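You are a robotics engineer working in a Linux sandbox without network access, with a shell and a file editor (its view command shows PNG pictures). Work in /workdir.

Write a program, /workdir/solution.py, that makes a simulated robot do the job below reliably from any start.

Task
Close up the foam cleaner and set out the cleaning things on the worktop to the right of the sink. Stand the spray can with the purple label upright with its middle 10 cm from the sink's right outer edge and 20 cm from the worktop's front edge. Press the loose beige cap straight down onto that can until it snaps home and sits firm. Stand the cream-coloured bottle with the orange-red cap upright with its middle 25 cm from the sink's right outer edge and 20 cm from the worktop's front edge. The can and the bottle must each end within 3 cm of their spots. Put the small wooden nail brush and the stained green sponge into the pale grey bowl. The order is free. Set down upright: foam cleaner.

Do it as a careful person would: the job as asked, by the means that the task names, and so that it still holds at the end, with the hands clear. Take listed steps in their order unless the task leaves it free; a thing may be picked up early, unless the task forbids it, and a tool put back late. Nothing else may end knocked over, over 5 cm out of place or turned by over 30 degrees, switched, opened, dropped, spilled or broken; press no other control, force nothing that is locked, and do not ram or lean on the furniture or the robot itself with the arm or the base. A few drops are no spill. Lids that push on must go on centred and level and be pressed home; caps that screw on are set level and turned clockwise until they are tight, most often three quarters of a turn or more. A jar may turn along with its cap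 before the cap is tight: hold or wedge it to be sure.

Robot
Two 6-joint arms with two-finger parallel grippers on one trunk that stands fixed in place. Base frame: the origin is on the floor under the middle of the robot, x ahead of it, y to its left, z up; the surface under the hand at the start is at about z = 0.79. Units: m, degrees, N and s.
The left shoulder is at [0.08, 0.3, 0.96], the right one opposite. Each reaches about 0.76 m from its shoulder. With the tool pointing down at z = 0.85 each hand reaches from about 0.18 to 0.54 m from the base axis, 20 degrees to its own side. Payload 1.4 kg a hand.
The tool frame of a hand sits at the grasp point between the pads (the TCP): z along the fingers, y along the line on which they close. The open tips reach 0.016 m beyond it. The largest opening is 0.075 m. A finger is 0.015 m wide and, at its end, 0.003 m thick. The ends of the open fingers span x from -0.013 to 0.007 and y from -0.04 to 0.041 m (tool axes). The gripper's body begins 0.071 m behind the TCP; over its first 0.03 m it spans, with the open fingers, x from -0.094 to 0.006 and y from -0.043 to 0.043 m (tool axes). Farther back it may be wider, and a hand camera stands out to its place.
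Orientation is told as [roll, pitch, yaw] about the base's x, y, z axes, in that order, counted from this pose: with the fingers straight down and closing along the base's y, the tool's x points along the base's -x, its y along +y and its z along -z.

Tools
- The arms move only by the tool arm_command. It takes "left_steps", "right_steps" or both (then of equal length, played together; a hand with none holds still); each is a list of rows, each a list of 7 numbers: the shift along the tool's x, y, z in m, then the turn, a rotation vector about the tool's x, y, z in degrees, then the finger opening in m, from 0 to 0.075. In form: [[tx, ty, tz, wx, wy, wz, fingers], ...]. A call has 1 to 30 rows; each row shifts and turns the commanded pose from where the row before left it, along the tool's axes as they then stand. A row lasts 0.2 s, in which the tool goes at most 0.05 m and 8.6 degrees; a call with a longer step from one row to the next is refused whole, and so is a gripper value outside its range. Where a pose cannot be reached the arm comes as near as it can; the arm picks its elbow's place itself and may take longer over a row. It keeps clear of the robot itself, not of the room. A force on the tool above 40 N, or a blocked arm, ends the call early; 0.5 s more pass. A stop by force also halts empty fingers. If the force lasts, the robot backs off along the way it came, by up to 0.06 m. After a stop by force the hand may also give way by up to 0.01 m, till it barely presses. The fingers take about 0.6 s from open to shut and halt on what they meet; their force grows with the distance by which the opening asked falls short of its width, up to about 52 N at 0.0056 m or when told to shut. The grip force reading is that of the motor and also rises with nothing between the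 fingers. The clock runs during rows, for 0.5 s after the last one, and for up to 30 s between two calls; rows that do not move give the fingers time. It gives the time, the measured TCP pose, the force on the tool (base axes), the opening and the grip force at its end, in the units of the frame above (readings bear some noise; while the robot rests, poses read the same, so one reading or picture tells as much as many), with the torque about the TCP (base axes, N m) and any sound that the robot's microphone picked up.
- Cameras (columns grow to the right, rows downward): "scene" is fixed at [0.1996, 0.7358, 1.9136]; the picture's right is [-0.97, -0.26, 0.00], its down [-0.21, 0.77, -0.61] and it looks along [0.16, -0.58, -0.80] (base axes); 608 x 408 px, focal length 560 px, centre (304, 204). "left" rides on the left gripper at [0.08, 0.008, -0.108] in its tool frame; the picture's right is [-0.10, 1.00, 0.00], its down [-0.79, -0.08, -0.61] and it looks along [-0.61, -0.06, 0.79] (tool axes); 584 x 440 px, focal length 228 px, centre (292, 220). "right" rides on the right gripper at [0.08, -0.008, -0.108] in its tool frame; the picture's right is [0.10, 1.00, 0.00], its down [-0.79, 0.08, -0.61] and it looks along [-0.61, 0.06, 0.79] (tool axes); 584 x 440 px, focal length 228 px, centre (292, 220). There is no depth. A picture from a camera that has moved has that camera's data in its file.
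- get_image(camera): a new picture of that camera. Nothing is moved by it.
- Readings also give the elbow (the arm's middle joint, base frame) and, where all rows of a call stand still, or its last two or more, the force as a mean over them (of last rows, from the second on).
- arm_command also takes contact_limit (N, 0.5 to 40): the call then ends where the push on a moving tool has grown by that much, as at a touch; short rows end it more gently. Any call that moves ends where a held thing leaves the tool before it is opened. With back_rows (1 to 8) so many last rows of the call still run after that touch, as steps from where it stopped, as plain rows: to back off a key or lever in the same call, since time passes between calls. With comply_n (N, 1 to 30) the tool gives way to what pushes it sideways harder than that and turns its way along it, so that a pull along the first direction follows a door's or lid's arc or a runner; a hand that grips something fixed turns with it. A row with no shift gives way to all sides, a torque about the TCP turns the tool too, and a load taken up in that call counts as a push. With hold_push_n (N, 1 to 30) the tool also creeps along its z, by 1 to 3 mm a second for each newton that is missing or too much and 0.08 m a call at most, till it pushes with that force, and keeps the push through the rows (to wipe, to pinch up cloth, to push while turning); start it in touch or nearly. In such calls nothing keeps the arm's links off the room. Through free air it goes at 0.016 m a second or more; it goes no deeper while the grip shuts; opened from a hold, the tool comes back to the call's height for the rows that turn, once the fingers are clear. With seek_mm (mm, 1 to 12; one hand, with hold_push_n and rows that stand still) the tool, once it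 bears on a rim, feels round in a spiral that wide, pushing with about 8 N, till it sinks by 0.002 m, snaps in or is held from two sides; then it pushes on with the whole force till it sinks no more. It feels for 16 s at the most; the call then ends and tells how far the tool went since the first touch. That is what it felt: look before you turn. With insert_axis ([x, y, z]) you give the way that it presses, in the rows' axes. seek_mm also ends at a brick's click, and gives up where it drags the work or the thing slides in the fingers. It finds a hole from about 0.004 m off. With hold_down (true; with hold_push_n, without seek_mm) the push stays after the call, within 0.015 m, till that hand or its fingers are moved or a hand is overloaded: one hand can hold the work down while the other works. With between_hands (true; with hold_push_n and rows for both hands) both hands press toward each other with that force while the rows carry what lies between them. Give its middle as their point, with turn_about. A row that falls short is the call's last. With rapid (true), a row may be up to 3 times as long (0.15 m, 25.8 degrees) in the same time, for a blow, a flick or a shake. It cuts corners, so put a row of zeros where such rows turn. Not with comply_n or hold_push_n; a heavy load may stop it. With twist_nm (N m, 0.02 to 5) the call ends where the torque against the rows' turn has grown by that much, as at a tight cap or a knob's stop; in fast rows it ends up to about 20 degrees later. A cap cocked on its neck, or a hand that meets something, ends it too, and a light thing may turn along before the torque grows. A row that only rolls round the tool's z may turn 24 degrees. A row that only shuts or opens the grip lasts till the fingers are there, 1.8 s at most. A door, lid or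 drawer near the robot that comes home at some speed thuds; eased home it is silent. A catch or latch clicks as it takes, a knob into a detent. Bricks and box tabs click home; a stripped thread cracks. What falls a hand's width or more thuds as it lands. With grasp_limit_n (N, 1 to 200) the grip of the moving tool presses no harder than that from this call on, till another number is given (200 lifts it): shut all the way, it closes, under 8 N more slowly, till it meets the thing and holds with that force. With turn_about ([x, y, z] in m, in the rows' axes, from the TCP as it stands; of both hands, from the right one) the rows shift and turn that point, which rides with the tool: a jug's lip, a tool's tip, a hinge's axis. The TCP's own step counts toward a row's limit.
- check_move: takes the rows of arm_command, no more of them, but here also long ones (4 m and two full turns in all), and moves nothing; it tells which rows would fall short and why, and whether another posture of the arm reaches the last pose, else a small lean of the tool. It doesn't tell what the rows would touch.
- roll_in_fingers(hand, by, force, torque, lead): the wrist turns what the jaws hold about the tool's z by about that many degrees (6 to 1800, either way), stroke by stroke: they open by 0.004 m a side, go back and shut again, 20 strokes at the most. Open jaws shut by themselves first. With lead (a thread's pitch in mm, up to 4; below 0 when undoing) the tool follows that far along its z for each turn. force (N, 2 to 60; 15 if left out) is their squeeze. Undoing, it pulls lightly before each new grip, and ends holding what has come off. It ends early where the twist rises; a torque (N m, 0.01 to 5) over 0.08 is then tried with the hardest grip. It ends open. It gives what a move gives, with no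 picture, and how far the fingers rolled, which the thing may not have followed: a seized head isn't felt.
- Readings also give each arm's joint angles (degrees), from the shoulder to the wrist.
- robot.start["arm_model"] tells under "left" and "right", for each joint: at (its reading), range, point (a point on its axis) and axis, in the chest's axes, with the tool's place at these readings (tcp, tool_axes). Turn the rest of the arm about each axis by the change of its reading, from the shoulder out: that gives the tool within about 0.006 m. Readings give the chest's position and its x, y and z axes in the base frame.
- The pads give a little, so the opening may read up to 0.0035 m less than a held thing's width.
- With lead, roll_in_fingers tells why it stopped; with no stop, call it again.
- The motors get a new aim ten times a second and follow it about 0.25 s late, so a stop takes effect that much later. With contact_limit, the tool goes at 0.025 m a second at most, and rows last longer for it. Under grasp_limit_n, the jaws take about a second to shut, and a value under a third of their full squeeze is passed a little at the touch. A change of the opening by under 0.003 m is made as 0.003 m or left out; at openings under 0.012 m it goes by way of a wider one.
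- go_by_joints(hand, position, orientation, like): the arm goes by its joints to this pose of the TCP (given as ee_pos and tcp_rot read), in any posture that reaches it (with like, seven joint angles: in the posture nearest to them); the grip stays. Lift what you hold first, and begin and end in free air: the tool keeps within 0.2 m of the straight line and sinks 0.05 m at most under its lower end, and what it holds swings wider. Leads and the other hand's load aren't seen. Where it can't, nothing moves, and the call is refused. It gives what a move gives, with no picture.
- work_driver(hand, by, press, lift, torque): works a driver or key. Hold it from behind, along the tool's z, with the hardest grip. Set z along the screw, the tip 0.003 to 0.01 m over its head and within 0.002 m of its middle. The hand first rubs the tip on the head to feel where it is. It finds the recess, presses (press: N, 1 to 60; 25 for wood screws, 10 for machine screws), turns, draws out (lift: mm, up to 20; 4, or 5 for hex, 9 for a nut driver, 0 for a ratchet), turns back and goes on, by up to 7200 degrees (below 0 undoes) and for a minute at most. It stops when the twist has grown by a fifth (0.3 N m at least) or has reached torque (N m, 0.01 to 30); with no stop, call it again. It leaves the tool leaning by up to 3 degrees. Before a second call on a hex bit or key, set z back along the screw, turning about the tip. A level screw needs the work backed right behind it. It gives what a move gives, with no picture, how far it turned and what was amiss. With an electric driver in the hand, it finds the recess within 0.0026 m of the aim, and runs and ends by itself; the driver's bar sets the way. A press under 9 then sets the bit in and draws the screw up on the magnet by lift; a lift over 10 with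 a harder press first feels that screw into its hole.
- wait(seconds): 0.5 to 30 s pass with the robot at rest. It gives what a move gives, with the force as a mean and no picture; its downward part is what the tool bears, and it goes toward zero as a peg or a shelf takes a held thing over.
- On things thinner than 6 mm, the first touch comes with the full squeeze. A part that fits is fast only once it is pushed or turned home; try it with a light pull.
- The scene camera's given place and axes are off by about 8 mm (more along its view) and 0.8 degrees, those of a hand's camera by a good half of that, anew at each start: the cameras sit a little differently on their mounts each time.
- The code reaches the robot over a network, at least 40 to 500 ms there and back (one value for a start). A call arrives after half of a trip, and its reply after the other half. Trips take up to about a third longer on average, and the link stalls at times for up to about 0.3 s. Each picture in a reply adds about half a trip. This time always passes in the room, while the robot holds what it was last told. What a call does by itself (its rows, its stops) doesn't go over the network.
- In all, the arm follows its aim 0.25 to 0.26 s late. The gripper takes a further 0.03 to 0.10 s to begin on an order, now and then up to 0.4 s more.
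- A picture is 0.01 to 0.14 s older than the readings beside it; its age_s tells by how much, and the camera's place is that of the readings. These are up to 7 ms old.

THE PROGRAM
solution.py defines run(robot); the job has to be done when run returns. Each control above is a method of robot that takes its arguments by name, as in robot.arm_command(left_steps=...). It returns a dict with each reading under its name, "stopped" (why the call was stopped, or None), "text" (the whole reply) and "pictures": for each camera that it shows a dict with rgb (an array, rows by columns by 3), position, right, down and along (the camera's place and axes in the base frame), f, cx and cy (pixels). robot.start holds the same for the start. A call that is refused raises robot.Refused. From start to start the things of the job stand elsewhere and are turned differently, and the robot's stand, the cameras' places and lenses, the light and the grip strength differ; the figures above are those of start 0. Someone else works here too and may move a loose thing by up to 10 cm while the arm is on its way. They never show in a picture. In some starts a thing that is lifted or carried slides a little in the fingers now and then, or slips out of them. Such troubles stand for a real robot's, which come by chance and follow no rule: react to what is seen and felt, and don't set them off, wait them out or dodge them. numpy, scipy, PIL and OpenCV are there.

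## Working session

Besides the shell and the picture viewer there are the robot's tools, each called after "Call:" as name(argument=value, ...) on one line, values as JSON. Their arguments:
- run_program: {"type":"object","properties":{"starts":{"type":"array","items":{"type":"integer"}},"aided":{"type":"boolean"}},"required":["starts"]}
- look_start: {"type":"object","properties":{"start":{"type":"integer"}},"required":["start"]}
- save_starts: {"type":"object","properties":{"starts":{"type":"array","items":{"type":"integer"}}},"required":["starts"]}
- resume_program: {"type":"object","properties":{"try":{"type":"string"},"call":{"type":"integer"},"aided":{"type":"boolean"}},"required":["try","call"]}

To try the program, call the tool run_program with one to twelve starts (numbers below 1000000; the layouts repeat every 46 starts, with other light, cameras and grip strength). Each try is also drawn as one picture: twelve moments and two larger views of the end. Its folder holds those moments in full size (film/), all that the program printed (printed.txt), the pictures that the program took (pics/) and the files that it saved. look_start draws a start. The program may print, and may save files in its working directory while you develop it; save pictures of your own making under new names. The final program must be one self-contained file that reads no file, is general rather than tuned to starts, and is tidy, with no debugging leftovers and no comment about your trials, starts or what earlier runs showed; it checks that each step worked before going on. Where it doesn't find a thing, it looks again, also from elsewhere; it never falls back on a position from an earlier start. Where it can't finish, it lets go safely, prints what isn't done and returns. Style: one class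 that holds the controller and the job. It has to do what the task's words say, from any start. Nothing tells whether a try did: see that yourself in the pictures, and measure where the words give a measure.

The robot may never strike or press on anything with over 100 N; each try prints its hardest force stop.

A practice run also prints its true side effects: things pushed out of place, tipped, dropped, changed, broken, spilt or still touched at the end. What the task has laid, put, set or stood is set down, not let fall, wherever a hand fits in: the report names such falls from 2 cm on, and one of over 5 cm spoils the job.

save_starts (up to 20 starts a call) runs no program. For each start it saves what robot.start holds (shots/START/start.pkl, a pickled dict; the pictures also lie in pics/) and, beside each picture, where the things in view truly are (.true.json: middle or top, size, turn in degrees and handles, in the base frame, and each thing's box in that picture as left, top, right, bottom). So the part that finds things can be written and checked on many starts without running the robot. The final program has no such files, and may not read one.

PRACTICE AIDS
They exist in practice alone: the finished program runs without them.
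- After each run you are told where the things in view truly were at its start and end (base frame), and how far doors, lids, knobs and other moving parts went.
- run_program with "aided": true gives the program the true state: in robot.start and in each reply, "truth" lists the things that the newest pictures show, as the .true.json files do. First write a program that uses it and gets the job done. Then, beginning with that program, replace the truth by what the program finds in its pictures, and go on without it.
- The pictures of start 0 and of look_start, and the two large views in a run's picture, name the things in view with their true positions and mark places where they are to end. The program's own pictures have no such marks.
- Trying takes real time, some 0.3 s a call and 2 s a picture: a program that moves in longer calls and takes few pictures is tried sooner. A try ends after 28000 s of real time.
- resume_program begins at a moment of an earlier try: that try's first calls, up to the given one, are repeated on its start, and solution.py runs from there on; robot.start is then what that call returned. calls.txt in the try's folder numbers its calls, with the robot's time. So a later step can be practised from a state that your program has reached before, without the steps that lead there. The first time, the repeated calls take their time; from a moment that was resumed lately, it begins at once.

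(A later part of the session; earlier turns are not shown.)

```bash
cd /workdir; cat src/00_head.py src/10_geom.py src/15_shapes.py src/16_kinds.py src/20_class.py
```

```text
"""Close the foam cleaner and set out the cleaning things beside the sink.

The arms' readings are off by degrees, so the program first matches the grain of the
worktop and the wall between its pictures and works out each arm's true geometry from
that. Things are then found by colour and fitted by their outlines, and every move is
checked against what stands around. Lengths are in metres and angles in degrees.
"""
import contextlib
import itertools
from types import SimpleNamespace as Record

import cv2
import numpy as np
from scipy.spatial.transform import Rotation

TOP = 0.79
UP = np.array([0.0, 0.0, 1.0])
OPEN = 0.075

# Where things are to stand, from the corner of the front edge and the sink's right edge.
SPOTS = {"can": np.array([0.20, -0.10]), "bottle": np.array([0.20, -0.25])}
ON_SPOT = 0.016

# The arms.
SIDE = {"left": 1.0, "right": -1.0}
UPPER_ARM, FOREARM, WRIST, SHOULDER, ELBOW_BEND = 0.264, 0.25225, 0.074, 0.02, 13.76
TOOL = np.array([0.044, 0.0, 0.1663])
JOINT_RANGE = np.array([[-148, -88, ELBOW_BEND, -88, -88, -118], [148, 118, 175, 88, 88, 118]])
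JOINT_GIVE = np.degrees(1 / np.array([80.0, 80.0, 80.0, 10.0, 10.0, 10.0]))
JOINT_LAG = np.array([0.2, 0.5, 0.4, 0.4, 0.28, 0.26])
UNREAD_GIVE = np.array([0.06, 0.1, 0.4])
POINTING_DOWN = np.diag([-1.0, 1.0, -1.0])
CAMERA_PLACE = {hand: np.array([0.08, 0.008 * side, -0.1076]) for hand, side in SIDE.items()}
CAMERA_AXES = {
    "left": Rotation.from_rotvec([-28.42, -31.36, 91.76], degrees=True).as_matrix(),
    "right": Rotation.from_rotvec([-30.56, -27.73, 81.10], degrees=True).as_matrix(),
}
# An arm's errors: joint zeros, shift and tilt of its base, unread give of three joints per
# N m, shift and turn of its camera.
ERROR_MEAN = np.r_[np.zeros(11), UNREAD_GIVE, np.zeros(6)]
ERROR_SPREAD = np.array([2.0] * 6 + [0.008] * 3 + [0.7] * 2 + [0.04, 0.08, 0.2]
                        + [0.004] * 3 + [0.35] * 3)
ARM_PLAY = np.array([0.0006] * 3 + [np.radians(0.15)] * 3)
SCENE_PLAY = np.array([0.008] * 3 + [np.radians(0.7)] * 3)

# Fitting outlines.
FIT_STEPS = 7
COLOUR_NOISE = np.array([0.02, 0.02, 0.07], np.float32)
STEP_FILTER = np.array([[-0.15, -0.35, -0.5, 0, 0.5, 0.35, 0.15]], np.float32)
PLAIN_CONTRAST = 0.3
SURE = 0.85

# The first round of pictures: hand, place, heading, pitch and roll.
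SURVEY = [
    ("left", (0.33, 0.30, 1.00), 0, 75, 0), ("right", (0.33, -0.30, 1.00), 0, 75, 0),
    ("left", (0.28, 0.24, 1.04), -45, 66, 10), ("right", (0.29, -0.42, 1.04), -20, 70, 0),
    ("left", (0.27, 0.16, 1.04), -30, 72, 25), ("right", (0.27, -0.18, 1.04), 25, 70, -25),
    ("left", (0.37, 0.14, 1.06), -32, 50, 0), ("right", (0.37, -0.14, 1.06), 32, 50, 0),
    ("left", (0.45, 0.17, 1.10), -5, 30, 0), ("right", (0.47, -0.19, 1.10), 5, 30, 0),
]


def turn(axis, degrees):
    """Rotation matrices about the x (0), y (1) or z (2) axis."""
    angle = np.radians(degrees)
    matrix = np.zeros(np.shape(angle) + (3, 3))
    a, b = (axis + 1) % 3, (axis + 2) % 3
    matrix[..., axis, axis] = 1
    matrix[..., a, a] = matrix[..., b, b] = np.cos(angle)
    matrix[..., b, a] = np.sin(angle)
    matrix[..., a, b] = -np.sin(angle)
    return matrix


def spin(vector):
    """Rotation matrices of rotation vectors in radians."""
    return Rotation.from_rotvec(vector).as_matrix()


def spin_of(matrix):
    return Rotation.from_matrix(matrix).as_rotvec()


def aim(heading, pitch, roll=0.0):
    """Tool axes for fingers that point along a heading and by pitch below the level."""
    return turn(2, heading) @ turn(1, np.asarray(pitch) - 90.0) @ POINTING_DOWN @ turn(2, roll)


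def arm_base(hand):
    return np.array([0.06, 0.3 * SIDE[hand], 0.96])


def forward(hand, q):
    """Tool axes and the places of shoulder, elbow, both wrist joints and the TCP."""
    axes = turn(2, q[..., 0])
    places = [arm_base(hand) + axes[..., 0] * SHOULDER]
    pitch = np.cumsum(q[..., 1:4], axis=-1)
    for k, (length, bend) in enumerate([(UPPER_ARM, 0), (FOREARM, ELBOW_BEND), (WRIST, 0)]):
        places.append(places[-1] + (axes @ turn(1, pitch[..., k] - bend))[..., 2] * length)
    axes = axes @ turn(1, pitch[..., 2]) @ turn(0, q[..., 4]) @ turn(2, q[..., 5])
    return axes, np.stack(places + [places[-1] + axes @ TOOL], axis=-2)


def inverse(hand, place, axes):
    """Joint angles for tool poses, and how much reach is left there."""
    wrist = place - axes @ TOOL - arm_base(hand)
    q1 = np.degrees(np.arctan2(wrist[..., 1], wrist[..., 0]))
    local = turn(2, -q1) @ axes
    q5 = -np.degrees(np.arcsin(np.clip(local[..., 1, 2], -1, 1)))
    pitch = (np.degrees(np.arctan2(local[..., 0, 2], local[..., 2, 2])) + 60) % 360 - 60
    rest = turn(0, -q5) @ turn(1, -pitch) @ local
    q6 = np.degrees(np.arctan2(rest[..., 1, 0], rest[..., 0, 0]))
    out = np.hypot(wrist[..., 0], wrist[..., 1]) - SHOULDER - WRIST * np.sin(np.radians(pitch))
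    up = wrist[..., 2] - WRIST * np.cos(np.radians(pitch))
    span = np.hypot(out, up)
    bend = np.arccos(np.clip(
        (span ** 2 - UPPER_ARM ** 2 - FOREARM ** 2) / (2 * UPPER_ARM * FOREARM), -1, 1))
    q2 = np.degrees(np.arctan2(out, up)
                    - np.arctan2(FOREARM * np.sin(bend), UPPER_ARM + FOREARM * np.cos(bend)))
    q3 = np.degrees(bend) + ELBOW_BEND
    return np.stack([q1, q2, q3, pitch - q2 - q3, q5, q6], axis=-1), UPPER_ARM + FOREARM - span


def sag(hand, q, error, load):
    """How far the three pitch joints give, unread, under the arm's own weight and a load."""
    axes, places = forward(hand, q)
    outward = turn(2, q[..., 0])[..., 0]
    out = np.einsum("...kj,...j->...k", places, outward)
    gripper = out[..., 3] + 0.06 * (axes[..., 2] * outward).sum(-1)
    middles = np.concatenate([(out[..., :3] + out[..., 1:4]) / 2, gripper[..., None]], axis=-1)
    weights = 9.81 * np.array([1.2, 1.0, 0.4, 0.9])
    return np.stack([error[11 + k] * (middles[..., k:] - out[..., k:k + 1]) @ weights[k:]
                     + UNREAD_GIVE[k] * load * (out[..., 4] - out[..., k]) for k in range(3)], axis=-1)


def lift_per_newton(hand, q):
    """How far ahead of the joints their aims must lie to bear a newton at the TCP."""
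    heights = forward(hand, q[..., None, :] + np.eye(7, 6) * 0.01)[1][..., 4, 2]
    return (heights[..., :6] - heights[..., 6:]) / np.radians(0.01) * JOINT_GIVE


def true_tool(hand, q, error, load=0.0):
    """Where the tool truly is when the joints read q."""
    angles = q + error[:6]
    angles[..., 1:4] += sag(hand, q, error, load)
    axes, places = forward(hand, angles)
    tilt, base = turn(0, error[9]) @ turn(1, error[10]), arm_base(hand)
    return base + error[6:9] + (places[..., 4, :] - base) @ tilt.T, tilt @ axes


def true_joints(hand, place, axes, error, load=0.0):
    """What the joints have to read for a true tool pose, and the leeway left to the arm."""
    tilt, base = turn(0, error[9]) @ turn(1, error[10]), arm_base(hand)
    angles, reach = inverse(hand, base + (place - base - error[6:9]) @ tilt, tilt.T @ axes)
    q = angles - error[:6]
    for _ in range(2):
        q[..., 1:4] = (angles - error[:6])[..., 1:4] - sag(hand, q, error, load)
    free = np.minimum(q - JOINT_RANGE[0], JOINT_RANGE[1] - q).min(axis=-1)
    return q, np.minimum(reach, 0.002 * free)


def camera_mount(hand, error):
    return CAMERA_PLACE[hand] + error[14:17], spin(np.radians(error[17:20])) @ CAMERA_AXES[hand]


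def true_camera(hand, q, error, load=0.0):
    place, axes = true_tool(hand, q, error, load)
    offset, mount = camera_mount(hand, error)
    return place + axes @ offset, axes @ mount


def pose_gap(pose, other):
    return np.concatenate([pose[0] - other[0], spin_of(pose[1] @ other[1].T)])


def project(view, points):
    """Pixels and depths of points in a view."""
    local = (points - view.place) @ view.axes
    depth = local[..., 2]
    return local[..., :2] / np.maximum(depth, 1e-3)[..., None] * view.f + view.centre, depth


def rays(view, pixels):
    flat = (pixels - view.centre) / view.f
    return np.concatenate([flat, np.ones(flat.shape[:-1] + (1,))], axis=-1) @ view.axes.T


def sheet(corner, across, down, width, height, cell):
    """A rectangle in space, divided into cells like a picture."""
    return Record(corner=np.array(corner, float), steps=np.array([across, down], float) * cell,
                  normal=np.cross(across, down).astype(float), cell=cell,
                  size=(round(width / cell), round(height / cell)))


def rectify(view, image, plane, blend=cv2.INTER_LINEAR):
    """Throw one of a view's images onto a sheet."""
    local = view.axes.T @ np.column_stack([*plane.steps, plane.corner - view.place])
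    lens = np.array([[view.f, 0, view.centre[0]], [0, view.f, view.centre[1]], [0, 0, 1]])
    flat = cv2.warpPerspective(image, lens @ local, plane.size, flags=blend | cv2.WARP_INVERSE_MAP)
    flat[local[2, 0] * np.arange(plane.size[0]) + local[2, 1] * np.arange(plane.size[1])[:, None]
         + local[2, 2] < 0.02] = 0
    return flat


def blur(image, sigma):
    return cv2.GaussianBlur(image, (0, 0), sigma)


def sample(image, pixels):
    """Bilinear values of an image at an array of pixels (rows by columns by 2)."""
    return cv2.remap(image, pixels.astype(np.float32), None, cv2.INTER_LINEAR)


def step_in(profile, width):
    """Where a profile rises most from one stretch of that width to the next."""
    rise = np.convolve(profile, np.repeat([1.0, -1.0], width), "valid")
    return rise.argmax() + width - 0.5


def better_half(values):
    return np.sort(values)[len(values) // 2:].mean()


def unit(vectors):
    return vectors / np.maximum(np.linalg.norm(vectors, axis=-1, keepdims=True), 1e-9)


def heading_of(vector):
    return np.degrees(np.arctan2(vector[..., 1], vector[..., 0]))


def tilt_of(axes):
    return np.degrees(np.arccos(np.clip(axes[..., 2, 2], -1, 1)))


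def compose(pose, inner):
    """The pose of something that is given in the frame of another pose."""
    return pose[0] + (pose[1] @ inner[0][..., None])[..., 0], pose[1] @ inner[1]


def invert(pose):
    return -(pose[1].mT @ pose[0][..., None])[..., 0], pose[1].mT


def backed(pose, back=0.0, up=0.0):
    """A tool pose drawn back along the fingers and raised."""
    return pose[0] - back * pose[1][..., 2] + up * UP, pose[1]


def route(start, goal, bends, share):
    """Poses at shares of the way from start to goal, bent by waves in place, heading and pitch."""
    waves = np.sin(np.pi * share[:, None] * np.arange(1, bends.shape[-2] + 1)) @ bends
    axes = spin(share[:, None] * spin_of(goal[1] @ start[1].T)) @ start[1]
    return (start[0] + share[:, None] * (goal[0] - start[0]) + waves[..., :3],
            turn(2, waves[..., 3]) @ axes @ turn(1, waves[..., 4]))


def strides(places, axes):
    """The effort of each step of a route, counting six millimetres for a degree."""
    cosine = ((axes[..., 1:, :, :] * axes[..., :-1, :, :]).sum(axis=(-1, -2)) - 1) / 2
    return np.hypot(np.linalg.norm(np.diff(places, axis=-2), axis=-1),
                    0.006 * np.degrees(np.arccos(np.clip(cosine, -1, 1))))


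def distances(points, blocks):
    """Distance of points from the nearest of some upright blocks (see block)."""
    x, y, z = (points[..., k, None].astype(np.float32) for k in range(3))
    mx, my, low, high, length, width, corner, heading = blocks.T.astype(np.float32)
    cos, sin = np.cos(np.radians(heading)), np.sin(np.radians(heading))

    def outside(a, b):
        return np.sqrt(np.maximum(a, 0) ** 2 + np.maximum(b, 0) ** 2) + np.minimum(np.maximum(a, b), 0)

    flat = outside(np.abs((x - mx) * cos + (y - my) * sin) - (length / 2 - corner),
                   np.abs((y - my) * cos - (x - mx) * sin) - (width / 2 - corner)) - corner
    return outside(flat, np.maximum(low - z, z - high)).min(axis=-1)


def gripper_parts(opening):
    """Convex pieces of the gripper in the tool's axes, as its own camera sees them."""
    gap = opening / 2
    finger = np.array([[0.003, gap, 0.017], [-0.008, gap, 0.017], [0.003, gap + 0.003, 0.017],
                       [0.007, gap, -0.06], [0.007, gap + 0.028, -0.055], [-0.05, gap, -0.045],
                       [-0.05, gap + 0.028, -0.055], [-0.09, gap, -0.07]])
    rail = np.array(list(itertools.product([-0.085, 0.007], [-0.055, 0.055], [-0.07, -0.08])))
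    motor = np.array(list(itertools.product([-0.085, 0.0], [-0.04, 0.04], [-0.08, -0.12])))
    return finger, finger * [1, -1, 1], rail, motor


def hand_spheres(opening):
    """Spheres (x, y, z, radius) that cover the hand, in the tool's axes."""
    finger = np.array([[-0.003, 0.001, 0.012, 0.005], [-0.005, 0.003, -0.003, 0.007],
                       [-0.003, 0.007, -0.022, 0.01], [-0.02, 0.007, -0.024, 0.01],
                       [-0.006, 0.012, -0.042, 0.013], [-0.034, 0.012, -0.044, 0.013],
                       [-0.007, 0.016, -0.058, 0.014], [-0.04, 0.016, -0.06, 0.014],
                       [-0.072, 0.012, -0.062, 0.014]]) + [0, opening / 2, 0, 0]
    rail = [[x, y, -0.086, 0.02] for x in (-0.012, -0.044, -0.076) for y in (-0.026, 0, 0.026)]
    motor = [[-0.044, 0, -0.12, 0.038], [-0.044, 0, -0.165, 0.042]]
    camera = [[0.01, 0, -0.125, 0.01], [0.045, 0, -0.122, 0.01], [0.086, 0, -0.116, 0.024]]
    return np.vstack([finger, finger * [1, -1, 1, 1], rail, motor, camera])


# Spheres along the arm: shares of the five joint places, and the radius.
ARM_SPHERES = np.array([[1 - t, t, 0, 0, 0, 0.045] for t in (0.25, 0.5, 0.75, 1)]
                       + [[0, 1 - t, t, 0, 0, 0.042] for t in (0.2, 0.4, 0.6, 0.8, 1)]
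                       + [[0, 0, 0.5, 0.5, 0, 0.045]])


def loop(height, length, width=None, corner=None, count=32):
    """Points round a level rectangle with rounded corners; a circle if only a length is given."""
    width = length if width is None else width
    corner = width / 2 if corner is None else corner
    angle = (np.arange(count) + 0.5) * 2 * np.pi / count
    way = np.column_stack([np.cos(angle), np.sin(angle)])
    flat = np.sign(way) * [length / 2 - corner, width / 2 - corner] + corner * way
    return np.column_stack([flat, np.full(count, height)])


def hull(*loops):
    return np.vstack(loops)


def block(low, high, length, width=None, corner=0.0, at=(0.0, 0.0), heading=0.0):
    """An upright block with rounded corners; a cylinder if only a length is given."""
    if width is None:
        width, corner = length, length / 2
    return [*at, low, high, length, width, corner, heading]


def placed(blocks, place, heading):
    blocks = np.array(blocks)
    blocks[:, :2] = blocks[:, :2] @ turn(2, heading)[:2, :2].T + place[:2]
    return blocks + [0, 0, place[2], place[2], 0, 0, 0, heading]


# Colours as redness, blueness and brightness against the worktop, and their spread.
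PURPLE = (0.38, 0.5, -0.6), (0.11, 0.16, 0.6)
ORANGE_RED = (0.53, -0.1, -0.42), (0.09, 0.08, 0.4)
BEIGE = (0.005, -0.082, 0.15), (0.022, 0.022, 0.3)
WOOD = (0.178, -0.24, 0.0), (0.035, 0.045, 0.4)
GREEN = (-0.43, -0.12, -0.65), (0.1, 0.09, 0.5)
PALE_GREY = (-0.023, 0.042, 0.24), (0.02, 0.022, 0.22)
DARK_BROWN = (0.21, -0.11, -0.92), (0.05, 0.06, 0.3)

CAP_SEAT = 0.13

# Each kind of thing, about the middle of its foot: a coloured patch to find it by, the turns
# to try on that patch (none if it is round), the convex pieces whose outlines show, the room
# that it takes, and how it is gripped.
KINDS = {
    "can": Record(
        colour=PURPLE, patch=(0, 0, 0.112), radius=0.02, ring=0.06, contrast=0.4, turns=(),
        outlines=[hull(loop(0.003, 0.062), loop(0.126, 0.062)),
                  hull(loop(0.126, 0.062), loop(0.15, 0.028)),
                  hull(loop(0.152, 0.015), loop(0.168, 0.015))],
        bands=[loop(0.016, 0.062), loop(0.098, 0.062)],
        blocks=[block(0, 0.128, 0.062), block(0.128, 0.142, 0.05), block(0.142, 0.17, 0.028)],
        grip=Record(height=0.09, pitches=(45, 37, 30, 22), width=0.062, force=45, weight=3.3)),
    "capped can": Record(
        colour=PURPLE, patch=(0, 0, 0.112), radius=0.02, ring=0.06, contrast=0.4, turns=(),
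        outlines=[hull(loop(0.003, 0.062), loop(CAP_SEAT + 0.0445, 0.061)), loop(CAP_SEAT + 0.0445, 0.06)],
        bands=[loop(0.016, 0.062), loop(0.098, 0.062), loop(0.126, 0.062)],
        blocks=[block(0, CAP_SEAT + 0.046, 0.062)],
        grip=Record(height=0.09, pitches=(37, 30, 22, 15), width=0.062, force=45, weight=3.4)),
    "cap": Record(
        colour=BEIGE, patch=(0, 0, 0.042), radius=0.022, ring=0.04, contrast=0.28, turns=(),
        outlines=[hull(loop(0, 0.061), loop(0.0445, 0.06)), loop(0.0445, 0.06)],
        blocks=[block(0, 0.046, 0.061)],
        grip=Record(height=0.029, pitches=(70, 62, 55, 48), width=0.061, force=3, weight=0.1)),
    "bottle": Record(
        colour=ORANGE_RED, patch=(0, 0, 0.232), radius=0.01, ring=0.024, contrast=0.38,
        turns=range(0, 180, 30),
        outlines=[hull(loop(0.221, 0.031), loop(0.244, 0.031)),
                  hull(*(loop(z, 0.081) * [1, 0.62, 1] for z in (0, 0.06, 0.1, 0.14, 0.178)),
                       loop(0.215, 0.029))],
        blocks=[block(0, 0.182, 0.08, 0.046, 0.022), block(0.182, 0.2, 0.066, 0.04, 0.019),
                block(0.2, 0.214, 0.044, 0.034, 0.017), block(0.214, 0.244, 0.031)],
        grip=Record(height=0.232, pitches=(30, 22, 15, 9, 3), width=0.03, force=45, weight=4.0)),
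    "brush": Record(
        colour=WOOD, patch=(0, 0, 0.03), radius=0.018, ring=0.03, contrast=0.41, turns=(0,),
        outlines=[hull(loop(0.016, 0.095, 0.036, 0.013), loop(0.031, 0.095, 0.036, 0.013),
                       loop(0.034, 0.089, 0.03, 0.013))],
        blocks=[block(0, 0.034, 0.095, 0.036, 0.012)],
        grip=Record(height=0.026, pitches=(80, 70, 60, 50), width=0.036, force=25, weight=0.4)),
    "sponge": Record(
        colour=GREEN, patch=(0, 0, 0.031), radius=0.028, ring=0.05, contrast=0.42, turns=(0,),
        outlines=[hull(loop(0.001, 0.097, 0.061, 0.005), loop(0.031, 0.097, 0.061, 0.005))],
        blocks=[block(0, 0.034, 0.097, 0.061, 0.005)],
        grip=Record(height=0.023, pitches=(80, 70, 60, 50), width=0.06, force=10, weight=0.2)),
    "bowl": Record(
        colour=PALE_GREY, patch=(0, 0, 0.066), radius=0.06, ring=0.136, contrast=0.32, turns=(),
        outlines=[loop(0.068, 0.148),
                  hull(loop(0.068, 0.148), loop(0.04, 0.136), loop(0.02, 0.107), loop(0.004, 0.063))],
        blocks=[block(0, 0.068, 0.15)]),
    "holder": Record(
        colour=DARK_BROWN, patch=(0.068, 0, 0.2), radius=0.015, ring=0.024, contrast=0.4,
        turns=range(0, 360, 30),
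        outlines=[hull(loop(0, 0.096, 0.076, 0.002), loop(0.15, 0.096, 0.076, 0.002)),
                  loop(0.15, 0.096, 0.076, 0.002)],
        blocks=[block(0, 0.15, 0.096, 0.076), block(0.15, 0.19, 0.03, 0.056, at=(0.052, 0)),
                block(0.19, 0.228, 0.03, 0.056, at=(0.069, 0))]),
}

# Room to keep out of, from the corner of the front edge and the sink's right edge: the wall
# with its kerb, the sink, the taps, and what is stored along the wall.
WORKTOP_DEPTH = 0.578
KEEP_OUT = [
    block(0, 1.2, 0.2, 3.0, at=(WORKTOP_DEPTH + 0.1, 0)),
    block(0, 0.11, 0.2, 3.0, at=(WORKTOP_DEPTH + 0.078, 0)),
    block(0, 0.075, 0.36, 0.5, at=(0.3, 0.31)),
    block(0, 0.4, 0.3, 0.18, at=(0.43, 0.39)),
    block(0, 0.08, 0.055, at=(0.508, 0.062)),
    block(0, 0.33, 0.024, at=(0.508, 0.062)),
    block(0.23, 0.335, 0.17, 0.026, 0.01, at=(0.44, 0.09), heading=157),
    block(0, 0.24, 0.02, at=(0.373, 0.119)),
    block(0, 0.2, 0.046, 0.08, 0.022, at=(0.527, -0.046)),
    block(0.2, 0.254, 0.034, at=(0.527, -0.046)),
    block(0, 0.37, 0.12, at=(0.503, -0.472)),
]
ROBOT_BODY = np.array([block(0, 0.81, 0.32, 1.2)]
                      + [block(0, 1.1, 0.09, at=arm_base(hand)[:2]) for hand in SIDE])
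EDGE_ROUNDING = np.array([0.003, -0.002, 0.0])


class Trouble(Exception):
    """A step has not worked."""


class CleaningJob:
    """The controller of the two arms, and the job."""

    def __init__(self, robot):
        self.robot = robot
        self.reading = robot.start
        self.arms = {
            hand: Record(hand=hand, error=ERROR_MEAN, mean=ERROR_MEAN,
                         certainty=np.diag(ERROR_SPREAD ** -2), command=self.read_pose(hand),
                         lead=np.zeros(6), trim=np.zeros(6), load=0.0, opening=OPEN, held=None)
            for hand in SIDE}
        for arm in self.arms.values():
            arm.aims, arm.goal = self.joints(arm), self.pose(arm)
        self.planes = {"top": sheet([0.84, 0.5, TOP], [0, -1, 0], [-1, 0, 0], 1.3, 0.64, 0.002)}
        self.map, self.scene_pose, self.white, self.corner = [], None, {}, None
        self.kinds, self.things = dict(KINDS), {}
        self.snapped, self.bowl_side = False, None
        self.random = np.random.default_rng(0)

    def note(self, *words):  #DEV
        text = " ".join(np.array2string(w, precision=1, suppress_small=True) if isinstance(w, np.ndarray)  #DEV
                        else "%.2f" % w if isinstance(w, float) else str(w) for w in words)  #DEV
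        if hasattr(self.robot, "note"): self.robot.note(text, self)  #DEV

    def read_pose(self, hand):
        axes = Rotation.from_euler("xyz", self.reading[hand + "_tcp_rot"], degrees=True).as_matrix()
        return np.array(self.reading[hand + "_ee_pos"], float), axes @ POINTING_DOWN

    def joints(self, arm):
        return inverse(arm.hand, *self.read_pose(arm.hand))[0]

    def pose(self, arm):
        """The true pose of an arm's tool."""
        return true_tool(arm.hand, self.joints(arm), arm.error, arm.load)

    def width(self, arm):
        return self.reading[arm.hand + "_grip_width"]

    def body(self, arm, q, opening):
        """Spheres that cover an arm and its hand."""
        joints = forward(arm.hand, q)[1]
        place, axes = true_tool(arm.hand, q, arm.error)
        hand = hand_spheres(opening)
        centres = ARM_SPHERES[:, :5] @ joints, place[..., None, :] + hand[:, :3] @ axes.mT
        return np.concatenate(centres, axis=-2), np.r_[ARM_SPHERES[:, 5], hand[:, 3]]
```

```bash
cd /workdir; cat src/50_move.py src/55_find.py
```

```text
    # -------------------------------------------------------------------- moving

    def send(self, arm, rows, **options):
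        """Play rows on one arm; a stop leaves the arm's state as it then reads."""
        for first in range(0, len(rows), 30):
            steps = {arm.hand + "_steps": np.array(rows[first:first + 30]).tolist()}
            self.reading = self.robot.arm_command(**steps, **options)
            self.snapped |= "heard: snap" in self.reading["text"]
            if self.reading["stopped"] or "out of reach" in self.reading["text"]:
                self.note("STOP", self.reading["stopped"], self.reading["text"][:150].replace("\n", " "))  #DEV
                self.take_stock(arm)
                raise Trouble("the arm was stopped")

    def take_stock(self, arm):
        """Command an arm to stay where it has come to rest."""
        self.reading = self.robot.wait(seconds=0.5)
        arm.load = max(arm.load, 0.0) if self.holds(arm) else 0.0
        arm.aims, arm.goal = self.joints(arm), self.pose(arm)
        arm.lead, arm.trim = np.zeros(6), np.zeros(6)
        axes, places = forward(arm.hand, arm.aims + arm.load * lift_per_newton(arm.hand, arm.aims))
        arm.command = places[4], axes
        with contextlib.suppress(self.robot.Refused):
            self.reading = self.robot.go_by_joints(
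                hand=arm.hand, position=places[4].tolist(), like=self.reading[arm.hand + "_joint angles"],
                orientation=Rotation.from_matrix(axes @ POINTING_DOWN).as_euler("xyz", degrees=True).tolist())

    def drive(self, arm, places, axes, loads):
        """Send the tool through true poses, making up for the joints' softness and friction."""
        q = true_joints(arm.hand, places, axes, arm.error, loads)[0]
        aims = q + arm.trim + loads[:, None] * lift_per_newton(arm.hand, q)
        rows = []
        for step, angles in zip(np.diff(np.vstack([arm.aims, q]), axis=0), aims):
            arm.lead = np.clip(arm.lead + 2 * step, -JOINT_LAG, JOINT_LAG)
            facing, joints = forward(arm.hand, angles + arm.lead)
            shift, turning = compose(invert(arm.command), (joints[4], facing))
            twist = spin_of(turning)
            count = 1 + int(max(np.linalg.norm(shift) / 0.048, np.linalg.norm(twist) / 0.145))
            rows += [[*(shift / count @ spin(twist * k / count)), *np.degrees(twist / count), arm.opening]
                     for k in range(count)]
            arm.command = joints[4], facing
        arm.aims, arm.goal, arm.load = q[-1], (places[-1], axes[-1]), loads[-1]
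        self.send(arm, rows)

    def glide(self, arm, goal, pace=0.008, bends=np.zeros((1, 5)), load=None):
        """Move smoothly to a true pose at about pace per row, and shift to another load."""
        share = np.linspace(0, 1, 41)
        covered = np.r_[0, np.cumsum(strides(*route(arm.goal, goal, bends, share)) + 1e-6)]
        change = 0.0 if load is None else load - arm.load
        count = int(np.clip(2 + covered[-1] / pace + min(abs(change), 6), 2, 30))
        eased = (1 - np.cos(np.linspace(0, np.pi, count + 1)[1:])) / 2
        arm.trim = arm.trim * np.exp(-covered[-1] / 0.4)
        self.drive(arm, *route(arm.goal, goal, bends, np.interp(eased * covered[-1], covered, share)),
                   arm.load + change * eased)

    def settle(self, arm, within=0.0012):
        """Trim the command till the tool, in free air, rests on its goal."""
        for _ in range(5):
            gap = pose_gap(self.pose(arm), arm.goal)
            self.note("  settle", gap * ([1000] * 3 + [57.3] * 3))  #DEV
            if np.linalg.norm(gap * [1, 1, 1, 0.1, 0.1, 0.1]) < within:
                return
            arm.trim = np.clip(arm.trim + 0.85 * (arm.aims - self.joints(arm)), -2.5, 2.5)
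            self.glide(arm, arm.goal)

    def fingers(self, arm, opening, force=40):
        arm.opening = opening
        self.send(arm, [[0.0] * 6 + [opening]] * 2, grasp_limit_n=force)

    def holds(self, arm):
        """Whether the fingers stand as far apart as the thing that they should have."""
        if arm.held is None:
            return False
        width = self.kinds[arm.held.name].grip.width
        return 0.4 * width < self.width(arm) < width + 0.009

    def scenery(self, skip=()):
        return np.vstack([placed(KEEP_OUT, self.corner, 0), self.things_blocks(skip)])

    def obstacles(self, arm, skip=()):
        """Blocks for all that an arm has to stay clear of, the other arm included."""
        other = self.other(arm)
        centres, radii = self.body(other, self.joints(other), OPEN)
        return np.vstack([self.scenery(skip)] + [
            block(z - radius, z + radius, 2 * radius, at=(x, y))
            for (x, y, z), radius in zip(centres, radii) if not 0.006 < radius <= 0.02])

    def other(self, arm):
        return self.arms["left" if arm.hand == "right" else "right"]

    def strain(self, arm, poses, blocks, held, opening):
        """How tight true tool poses are for the arm, and the least room that each one leaves."""
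        q, leeway = true_joints(arm.hand, *poses, arm.error)
        centres, radii = self.body(arm, q, opening)
        leeway = np.minimum(leeway, distances(centres[..., -1, :], ROBOT_BODY) - radii[-1])
        if held is not None:
            points = held.place + hull(*self.kinds[held.name].outlines)[::2] @ held.axes.T
            centres = np.concatenate([centres, poses[0][..., None, :] + points @ poses[1].mT], axis=-2)
            radii = np.r_[radii, np.full(len(points), 0.001)]
        room = np.minimum(distances(centres, blocks) - radii, 3 * (centres[..., 2] - radii - TOP))
        tight = np.exp(-np.maximum(room, -0.03) / 0.008) - 100 * np.minimum(room, 0)
        cost = (0.7 * tight.max(axis=-1) + 0.05 * tight.sum(axis=-1)
                + np.exp(-np.maximum(leeway, -0.03) / 0.008) - 100 * np.minimum(leeway, 0))
        return cost + 0.02 * (q[..., 4] / 40) ** 2, np.minimum(room.min(axis=-1), leeway)

    def travel(self, arm, goal, skip=()):
        """Go to a true pose by the best way round all obstacles; a load is kept level and low."""
        blocks, held = self.obstacles(arm, skip), arm.held
        opening = self.width(arm)
        share = np.linspace(0, 1, 33)

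        def judge(bends):
            poses = route(arm.goal, goal, bends, share)
            cost, room = self.strain(arm, poses, blocks, held, opening)
            if held is not None:
                cost = cost + 1.5 * (poses[0] + poses[1] @ held.place)[..., 2]
            steps = strides(*poses)
            total = ((1 + 10 * (cost[:, 1:] + cost[:, :-1] - 2 * cost.min())) * steps).sum(axis=1)
            return total + 1000 * np.maximum(min(0.004, room[0, 0], room[0, -1]) - room.min(axis=1), 0), room

        spread = np.array([0.05, 0.05, 0.05, 12, 0 if held else 12]) / np.arange(1, 5)[:, None]
        elite = np.zeros((2, 4, 5))
        elite[1, 0, 2] = 0.06
        for _ in range(14):
            bends = np.concatenate([
                elite[:2], elite.mean(axis=0) + spread * self.random.standard_normal((38, 4, 5))])
            totals, room = judge(bends)
            order = totals.argsort()
            elite, room = bends[order[:7]], room[order[0]]
            spread = 0.6 * spread + 0.4 * elite.std(axis=0)
            if room.min() > 0.03 and not elite[0].any():
                break
        self.note("travel", arm.hand, goal[0] * 1000, "room", room[[0, room.argmin(), -1]] * 1000)  #DEV
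        if room.min() < min(0.001, room[0] - 0.001):
            raise Trouble("there is no clear way for the arm")
        self.glide(arm, goal, 0.012 if held or room.min() < 0.015 else 0.024, elite[0])

    def park(self, arm):
        side = SIDE[arm.hand]
        goal = np.array([0.21, 0.52 * side, 1.03]), aim(55 * side, 65)
        if np.linalg.norm(arm.goal[0] - goal[0]) > 0.01:
            self.travel(arm, goal)

    # ------------------------------------------------------------------- finding

    def survey(self):
        """Look over the worktop with all cameras, calibrate the arms and find the things."""
        views = [self.make_view(hand, self.robot.start["pictures"][hand]) for hand in SIDE]
        for k, (hand, place, *angles) in enumerate(SURVEY):
            arm = self.arms[hand]
            self.glide(arm, true_tool(hand, inverse(hand, np.array(place), aim(*angles))[0], arm.error), 0.025)
            views.append(self.look(hand))
            if k == 3:
                views.append(self.look("scene"))
        self.calibrate(views)
        self.note("corner", self.corner * 1000, [view.agreed for view in views])  #DEV
        for arm in self.arms.values():
            arm.goal = true_tool(arm.hand, arm.aims, arm.error)
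        for name in ("can", "bottle", "holder", "bowl", "brush", "sponge", "cap"):
            thing = self.search(name, views)
            if thing is not None:
                self.things[name] = thing

    def recheck(self, name, views):
        """Fit a thing afresh near where it was last seen; False if it is not there."""
        thing = self.fit_standing(self.things[name], views)
        self.note("recheck", name, (thing.place - self.things[name].place) * 1000, thing.contrast, float(thing.tint), thing.sureness)  #DEV
        if thing.sureness > SURE:
            self.things[name] = thing
        return thing.sureness > SURE

    def glance(self):
        """See in the scene camera whether anything has left its place, and find it again."""
        view = self.look("scene")
        for name in list(self.things):
            thing = self.fit_standing(self.things[name], [view], (0.001,))
            if thing.seen > 0.6 and thing.sureness < SURE:
                self.note("GONE", name, thing.contrast, float(thing.tint), thing.seen)  #DEV
                with contextlib.suppress(Trouble):
                    self.find(name)

    def view_of(self, point, seen_from=()):
        """Take a hand's picture of a point, from another side than the given views."""
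        options = []
        for arm in self.arms.values():
            if self.other(arm).held:
                continue
            outward = heading_of(point - arm_base(arm.hand))
            turns, pitch, away = np.array(list(itertools.product(
                range(-45, 46, 15), (25, 40, 55, 70), (0.24, 0.3, 0.38)))).T
            axes = aim(outward + turns, pitch)
            eyes = point - away[:, None] * aim(outward + turns, pitch - 12)[..., 2]
            places = eyes - axes @ CAMERA_PLACE[arm.hand]
            blocks = self.obstacles(arm)
            cost, room = self.strain(arm, (places, axes), blocks, arm.held, OPEN)
            sight = point + (eyes - point)[:, None] * np.linspace(0.3, 0.9, 9)[:, None]
            cost += (distances(sight, blocks).min(axis=1) < 0.015) + 2 * away
            cost += 0.5 * np.linalg.norm(places - arm.goal[0], axis=1) + 10 * (room < 0.015)
            for view in seen_from:
                cost += 2 * np.exp(-np.linalg.norm(eyes - view.place, axis=1) / 0.1)
            options += [(cost[k], arm, (places[k], axes[k])) for k in [cost.argmin()]]
        _, arm, pose = min(options, key=lambda option: option[0])
        self.park(self.other(arm))
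        self.travel(arm, pose)
        return self.look(arm.hand)

    def find(self, name, views=()):
        """Look for a thing from more and more sides till it is found."""
        views = [*views, self.look("scene")]
        points = [self.corner + [u, v, 0.06] for u, v in ((0.33, -0.12), (0.12, -0.2), (0.25, -0.5))]
        if name in self.things:
            points = [self.things[name].place + self.kinds[name].patch] * 2 + points
        for point in points:
            thing = self.search(name, views)
            if thing is not None:
                self.things[name] = thing
                point = thing.place + self.kinds[name].patch
            views.append(self.view_of(point, views))
            thing = self.search(name, views)
            if thing is not None:
                self.things[name] = thing
                return
        raise Trouble(f"the {name} was not found")

    def seen_in_bowl(self, name, view):
        """Whether a view shows a thing's colour inside the bowl."""
        inside = hull(*(loop(z, across) for z in (0.04, 0.06, 0.08) for across in (0.03, 0.06, 0.09)))
        pixels = project(view, (self.things["bowl"].place + inside)[None])[0]
        seen = sample(view.clear, pixels)
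        share = (sample(self.likeness(view, KINDS[name].colour), pixels) * seen).sum() / (seen.sum() + 20)
        self.note("in bowl", name, float(share), int(seen.sum()))  #DEV
        return share > 0.05
```

```bash
cd /workdir; cat src/60_hand.py src/70_job.py src/90_run.py dev/rec.py
```

```text
    # ------------------------------------------------------------------ handling

    def opening_for(self, name):
        return min(self.kinds[name].grip.width + 0.02, OPEN)

    def choose_grip(self, name, targets):
        """The arm, and the thing's pose in its hand, that suit both taking and setting down."""
        thing, grip, opening = self.things[name], self.kinds[name].grip, self.opening_for(name)
        here, there, options = self.scenery(), self.scenery([name, "bowl"]), []
        for arm in self.arms.values():
            headings = heading_of(thing.place - arm_base(arm.hand)) + np.arange(-45, 46, 5)
            shifts, leans = (0.0, -0.008) if name == "can" else (0.0,), (0,)
            if name in ("brush", "sponge"):
                headings = heading_of(thing.axes[:, 0]) + np.array([0, 180])
                shifts, leans = (0.0, -0.012, 0.012, -0.024, 0.024), (0, -10, 10, -20, 20)
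            heading, pitch, shift, lean = np.array(list(itertools.product(
                headings, grip.pitches, shifts, leans))).T
            places = thing.place + grip.height * UP + shift[:, None] * turn(2, heading)[..., 0]
            axes = turn(2, heading) @ turn(0, lean) @ aim(0, pitch)
            way = backed((places, np.array([axes] * 3)), np.array([0.0, 0.04, 0.08])[:, None, None])
            cost, room = self.strain(arm, way, here, None, opening)
            cost = (cost.max(axis=0) + cost.mean(axis=0) + 0.002 * np.abs(pitch - grip.pitches[1])
                    + (shift / 0.035) ** 2 + (lean / 20) ** 2)
            for k in np.argsort(cost)[:16]:
                if room[:, k].min() > -0.002:
                    hold = compose(invert((places[k], axes[k])), (thing.place, thing.axes))
                    ends, left = self.strain(arm, compose(targets, invert(hold)), there, None, opening)
                    options.append((cost[k] + 2 * ends.min(), arm, hold))
                    options[-1] += ((pitch[k], shift[k], lean[k], room[:, k].min(), left[ends.argmin()]),)  #DEV
        if not options:
            raise Trouble(f"the {name} is out of reach")
        best = min(options, key=lambda option: option[0])
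        self.note("grip", name, best[1].hand, best[0], len(options), np.array(best[3]) * [1, 1000, 1, 1000, 1000])  #DEV
        return best[1:3]

    def home_in(self, arm, name, hold):
        """Bring the open fingers round a thing, looking on the way; False if it has gone."""
        def grasp(back):
            thing = self.things[name]
            return backed(compose((thing.place, thing.axes), invert(hold)), back)

        self.travel(arm, grasp(0.08))
        if arm.opening != self.opening_for(name):
            self.fingers(arm, self.opening_for(name))
        for gone, back in ((0.0, 0.035), (0.045, 0.0), (0.08, 0.0)):
            before, view = self.things[name].place, self.look(arm.hand)
            if not self.recheck(name, [view]) or np.linalg.norm(self.things[name].place - before) > 0.012:
                self.glide(arm, backed(arm.goal, gone, 0.01))
                self.find(name, [view])
                return False
            self.glide(arm, grasp(back), 0.006)
            self.settle(arm, 0.003 if back else 0.002)
        return True

    def pick(self, name, targets):
        """Grip a thing and lift it just off the worktop; return the arm that holds it."""
        grip = self.kinds[name].grip
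        for _ in range(4):
            arm, hold = self.choose_grip(name, targets)
            self.park(self.other(arm))
            if self.home_in(arm, name, hold):
                break
        else:
            raise Trouble(f"the {name} does not keep its place")
        self.fingers(arm, 0.0, grip.force)
        del self.things[name]
        arm.held = Record(name=name, place=hold[0], axes=hold[1])
        self.note("gripped", name, self.width(arm) * 1000, self.reading[arm.hand + "_gripper_force"])  #DEV
        self.check_hold(arm)
        self.glide(arm, backed(arm.goal, up=0.014), 0.005, load=grip.weight)
        for _ in range(6 * (grip.weight > 1)):
            lift = lift_per_newton(arm.hand, arm.aims) / JOINT_LAG
            lacking = lift @ ((arm.aims - self.joints(arm)) / JOINT_LAG) / (lift @ lift)
            self.note("  weigh", arm.load, lacking, (self.pose(arm)[0] - arm.goal[0]) * 1000)  #DEV
            if abs(lacking) < 0.3:
                break
            self.glide(arm, arm.goal, load=arm.load + 0.8 * lacking)
        self.settle(arm, 0.004)
        self.see_held(arm)
        return arm

    def check_hold(self, arm):
        if not self.holds(arm):
            raise Trouble(f"the {arm.held.name} is not in the fingers")

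    def see_held(self, arm):
        """See how a thing lies in the fingers; return the view with that thing masked out."""
        self.check_hold(arm)
        view, held = self.look(arm.hand), arm.held
        tool = self.tool_in(view)
        place, axes = compose(tool, (held.place, held.axes))
        pivot = 8 * tool[1][:, 1]
        moves = np.array([np.r_[tool[1][:, 0], 0, 0, 0], np.r_[tool[1][:, 2], 0, 0, 0],
                          np.r_[np.cross(pivot, place - tool[0]), pivot]])
        slid = Record(name=held.name, place=place, axes=axes)
        thing = self.fit(slid, [view], moves * 0.0003)
        for step in (0.002, 0.001, 0.0003):
            slid = self.fit(slid, [view], moves * step)
        self.note("held", thing.name, self.width(arm) * 1000, pose_gap((thing.place, thing.axes), (place, axes)) * ([1000] * 3 + [57.3] * 3), thing.support, thing.contrast, "slid", pose_gap((slid.place, slid.axes), (place, axes)) * ([1000] * 3 + [57.3] * 3), slid.support)  #DEV
        if slid.support > 1.3 * thing.support + 3:
            thing = slid
            self.note("SLID")  #DEV
        if thing.contrast > 0.2 and held.name != "sponge":
            held.place, held.axes = compose(invert(tool), (thing.place, thing.axes))
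        pixels = project(view, thing.place + hull(*self.kinds[held.name].outlines) @ thing.axes.T)[0]
        shape = cv2.convexHull(np.clip(pixels, -5000, 5000).astype(np.int32))
        cv2.polylines(cv2.fillConvexPoly(view.clear, shape, 0), [shape], True, 0, 9)
        return view

    def carry(self, arm, targets, skip=()):
        """Carry the held thing to the easiest of some poses, and return that pose."""
        held = arm.held
        poses = compose(targets, invert((held.place, held.axes)))
        cost = self.strain(arm, poses, self.obstacles(arm, skip), held, OPEN)[0]
        turning = np.linalg.norm(spin_of(poses[1] @ arm.goal[1].T), axis=1)
        best = (cost + 0.05 * turning).argmin()
        self.travel(arm, (poses[0][best], poses[1][best]))
        return targets[0][best], targets[1][best]

    def hold_at(self, arm, place, axes, within=0.003):
        """Bring the held thing to a pose close by."""
        self.glide(arm, compose((place, axes), invert((arm.held.place, arm.held.axes))), 0.006)
        self.settle(arm, within)

    def set_down(self, arm, depth, opening=OPEN):
        """Lower the held thing by up to depth, hand over its weight and let go."""
        start = arm.goal
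        for down in np.arange(0.005, depth + 0.001, 0.005):
            self.glide(arm, backed(start, up=-down))
            above = self.pose(arm)[0][2] - arm.goal[0][2]
            self.note("  lower", down * 1000, above * 1000, self.reading[arm.hand + "_wrist_force"])  #DEV
            if above > 0.008:
                self.glide(arm, backed(arm.goal, up=above - 0.003))
                break
        self.glide(arm, arm.goal, load=0.0)
        self.let_go(arm, opening)

    def let_go(self, arm, opening=OPEN):
        """Open the fingers and draw back; the thing is taken to stand below where it was."""
        held = arm.held
        place, axes = compose(self.pose(arm), (held.place, held.axes))
        self.note("release", held.name, place * 1000, tilt_of(axes))  #DEV
        self.things[held.name] = Record(name=held.name, place=np.r_[place[:2], TOP],
                                        axes=turn(2, heading_of(axes[:, 0])))
        arm.held = None
        self.fingers(arm, opening)
        self.glide(arm, backed(arm.goal, 0.08, 0.005), 0.007)
        if opening < OPEN:
            self.fingers(arm, OPEN)

    @staticmethod
    def any_way_round(place):
        headings = np.arange(0, 360, 10)
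        return np.tile(place, (len(headings), 1)), turn(2, headings)

    def stand_at(self, arm, spot):
        """Carry the held thing to a spot on the worktop and stand it there."""
        name = arm.held.name
        axes = self.carry(arm, self.any_way_round(spot + 0.014 * UP))[1]
        self.see_held(arm)
        self.hold_at(arm, spot + 0.003 * UP, axes)
        self.set_down(arm, 0.005)
        view = self.look(arm.hand)
        if not self.recheck(name, [view]):
            self.find(name, [view])

    def free_spot(self, near, blocks, across):
        """The spot on the worktop next to a place that has room for something so wide."""
        spots = self.corner + np.array(list(itertools.product(
            np.arange(0.07, 0.4, 0.01), np.arange(-0.55, -0.05, 0.01), [0])))
        room = distances(spots + 0.02 * UP, blocks) - across / 2
        return spots[(np.linalg.norm(spots - near, axis=1) + 10 * np.maximum(0.04 - room, 0)).argmin()]

    def recover(self):
        """After trouble, put down what is still held and draw the open hands back."""
        for arm in self.arms.values():
            if self.holds(arm):
                self.stand_at(arm, self.free_spot(arm.goal[0], self.scenery(), 0.08))
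            elif arm.held is not None:
                name = arm.held.name
                self.let_go(arm)
                self.find(name)
            elif arm.opening < OPEN:
                self.glide(arm, arm.goal, load=0.0)
                self.glide(arm, backed(arm.goal, up=0.04))
                self.fingers(arm, OPEN)

    # ----------------------------------------------------------------------- job

    def know(self, *names):
        """Bring up to date where everything stands, and find these things if need be."""
        self.glance()
        for name in names:
            if name not in self.things:
                self.find(name)

    def off_spot(self, name):
        return np.linalg.norm((self.things[name].place - self.corner)[:2] - SPOTS[name])

    def stand(self, name):
        """Stand a thing on its spot."""
        self.know(name)
        spot = self.corner + [*SPOTS[name], 0]
        if self.off_spot(name) > ON_SPOT:
            self.stand_at(self.pick(name, self.any_way_round(spot + 0.014 * UP)), spot)
        self.note("stood", name, self.off_spot(name) * 1000)  #DEV
        if self.off_spot(name) > ON_SPOT:
            raise Trouble(f"the {name} has missed its spot")

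    def into_bowl(self, name):
        """Lay a thing into the bowl, to one side so that the next finds room beside it."""
        def targets(height):
            places, axes = self.any_way_round(self.things["bowl"].place + height * UP)
            if self.bowl_side is None:
                return places + 0.014 * axes[..., 1], axes
            return places[:2] - 0.012 * self.bowl_side[:, 1], self.bowl_side @ turn(2, np.array([0, 180]))

        self.know(name, "bowl")
        arm = self.pick(name, targets(0.04))
        for _ in range(3):
            before = self.things["bowl"].place
            place, axes = self.carry(arm, targets(0.095), skip=["bowl"])
            view = self.see_held(arm)
            if self.recheck("bowl", [view]):
                break
            self.find("bowl", [view])
        else:
            raise Trouble("the bowl does not keep its place")
        place = place + self.things["bowl"].place - before
        self.hold_at(arm, place - (0.06 if self.bowl_side is None else 0.025) * UP, axes)
        self.set_down(arm, 0.04, min(KINDS[name].grip.width + 0.012, OPEN))
        del self.things[name]
        if not self.seen_in_bowl(name, self.look(arm.hand)):
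            raise Trouble(f"the {name} is not seen in the bowl")
        self.bowl_side = axes

    def set_cap(self):
        """Set the cap on the can, centred and level; return the arm that did it."""
        def above(height):
            return self.things["can"].place + (CAP_SEAT + height) * UP

        arm = self.pick("cap", self.any_way_round(above(0.02)))
        for _ in range(3):
            axes = self.carry(arm, self.any_way_round(above(0.06)))[1]
            view = self.see_held(arm)
            if self.recheck("can", [view]):
                break
            self.find("can", [view])
        else:
            raise Trouble("the can does not keep its place")
        self.hold_at(arm, above(0.045), axes)
        self.hold_at(arm, above(0.02), axes, 0.002)
        if not self.recheck("can", [self.see_held(arm)]):
            self.glide(arm, backed(arm.goal, up=0.04))
            raise Trouble("the can is not under the cap")
        self.hold_at(arm, above(0.008), axes, 0.0015)
        self.set_down(arm, 0.01)
        self.things["cap"].place = above(0.003)
        if not self.recheck("cap", [self.look(arm.hand)]):
            raise Trouble("the cap is not seen on the can")
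        return arm

    def press_cap(self, arm):
        """Press on the middle of the cap with shut fingers, harder and harder till it snaps."""
        top = self.things["can"].place + (CAP_SEAT + 0.048) * UP
        axes = aim(heading_of(top - arm_base(arm.hand)), np.arange(76, 50, -4))
        places = top - axes @ [0.002, 0, 0.016]
        cost = self.strain(arm, (places + 0.015 * UP, axes), self.obstacles(arm), None, 0.0)[0]
        best = (cost + 0.03 * np.arange(len(cost))).argmin()
        touch = places[best], axes[best]
        self.fingers(arm, 0.0, 10)
        self.travel(arm, backed(touch, up=0.015))
        self.settle(arm, 0.002)
        self.glide(arm, touch, 0.004)
        for force in range(3, 40, 4):
            firm = self.snapped and force > 12
            self.glide(arm, touch, load=-force)
            self.note("press", force, (self.pose(arm)[0] - touch[0]) * 1000, self.reading[arm.hand + "_wrist_force"], self.snapped)  #DEV
            if firm:
                break
        self.glide(arm, touch, load=0.0)
        self.glide(arm, backed(touch, 0.02, 0.015))
        self.fingers(arm, OPEN)

    def close_can(self):
        """Put the cap on the can and press it home."""
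        self.know("can", "cap")
        arm = self.set_cap()
        self.press_cap(arm)
        if not self.snapped:
            raise Trouble("the cap has not snapped home")
        del self.things["cap"]
        self.kinds["can"] = KINDS["capped can"]
        self.recheck("can", [self.look(arm.hand)])

    def work(self):
        steps = {
            "putting the brush into the bowl": lambda: self.into_bowl("brush"),
            "putting the sponge into the bowl": lambda: self.into_bowl("sponge"),
            "standing the can on its spot": lambda: self.stand("can"),
            "closing the can": self.close_can,
            "standing the bottle on its spot": lambda: self.stand("bottle"),
        }
        self.survey()
        for what, step in steps.items():
            for _ in range(2):
                try:
                    step()
                    break
                except Trouble as trouble:
                    print(f"Trouble in {what}: {trouble}.")
                    self.note("TROUBLE", trouble)  #DEV
                    self.recover()
        for arm in self.arms.values():
            self.park(arm)
        self.look("scene")


def run(robot):
    CleaningJob(robot).work()


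import pickle, traceback, time, copy
class Recorder:
    def __init__(s, robot):
        s._r=robot; s.start=robot.start; s.Refused=robot.Refused; s.log=[('start',{},robot.start)]; s.lines=[]; s.views=[]; s.job=None
    def __getattr__(s,name):
        f=getattr(s._r,name)
        def call(**kw):
            r=f(**kw); s.log.append((name,kw,r)); return r
        return call
    def note(s,text,job):
        s.job=job; s.lines.append('%d|%d %s'%(len(s.log)-1,len(s.views)-1,text))
    def view(s,v):
        j=s.job
        s.views.append(Record(name=v.name,rgb=v.rgb,f=v.f,centre=v.centre,place=v.place,axes=v.axes,clear=v.clear,call=len(s.log)-1,q=getattr(v,'q',None),
            things=copy.deepcopy(j.things) if j else {}, arms=copy.deepcopy(j.arms) if j else {}))
    def save(s):
        open('notes.txt','w').write('\n'.join(s.lines)+'\n')
        pickle.dump([(n,k,{a:b for a,b in r.items() if a!='pictures'}) for n,k,r in s.log],open('log.pkl','wb'))
        j=s.job
        for v in (j.map if j else []): v.likeness={}; v.__dict__.pop('colour',None)
        pickle.dump((s.views,{k:v for k,v in j.__dict__.items() if k not in('robot','last_view')} if j else {}),open('views.pkl','wb'))
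_run=run
def run(robot):
    r=Recorder(robot)
    try: _run(r)
    except Exception: print(traceback.format_exc()[-500:])
    finally: r.save()
```

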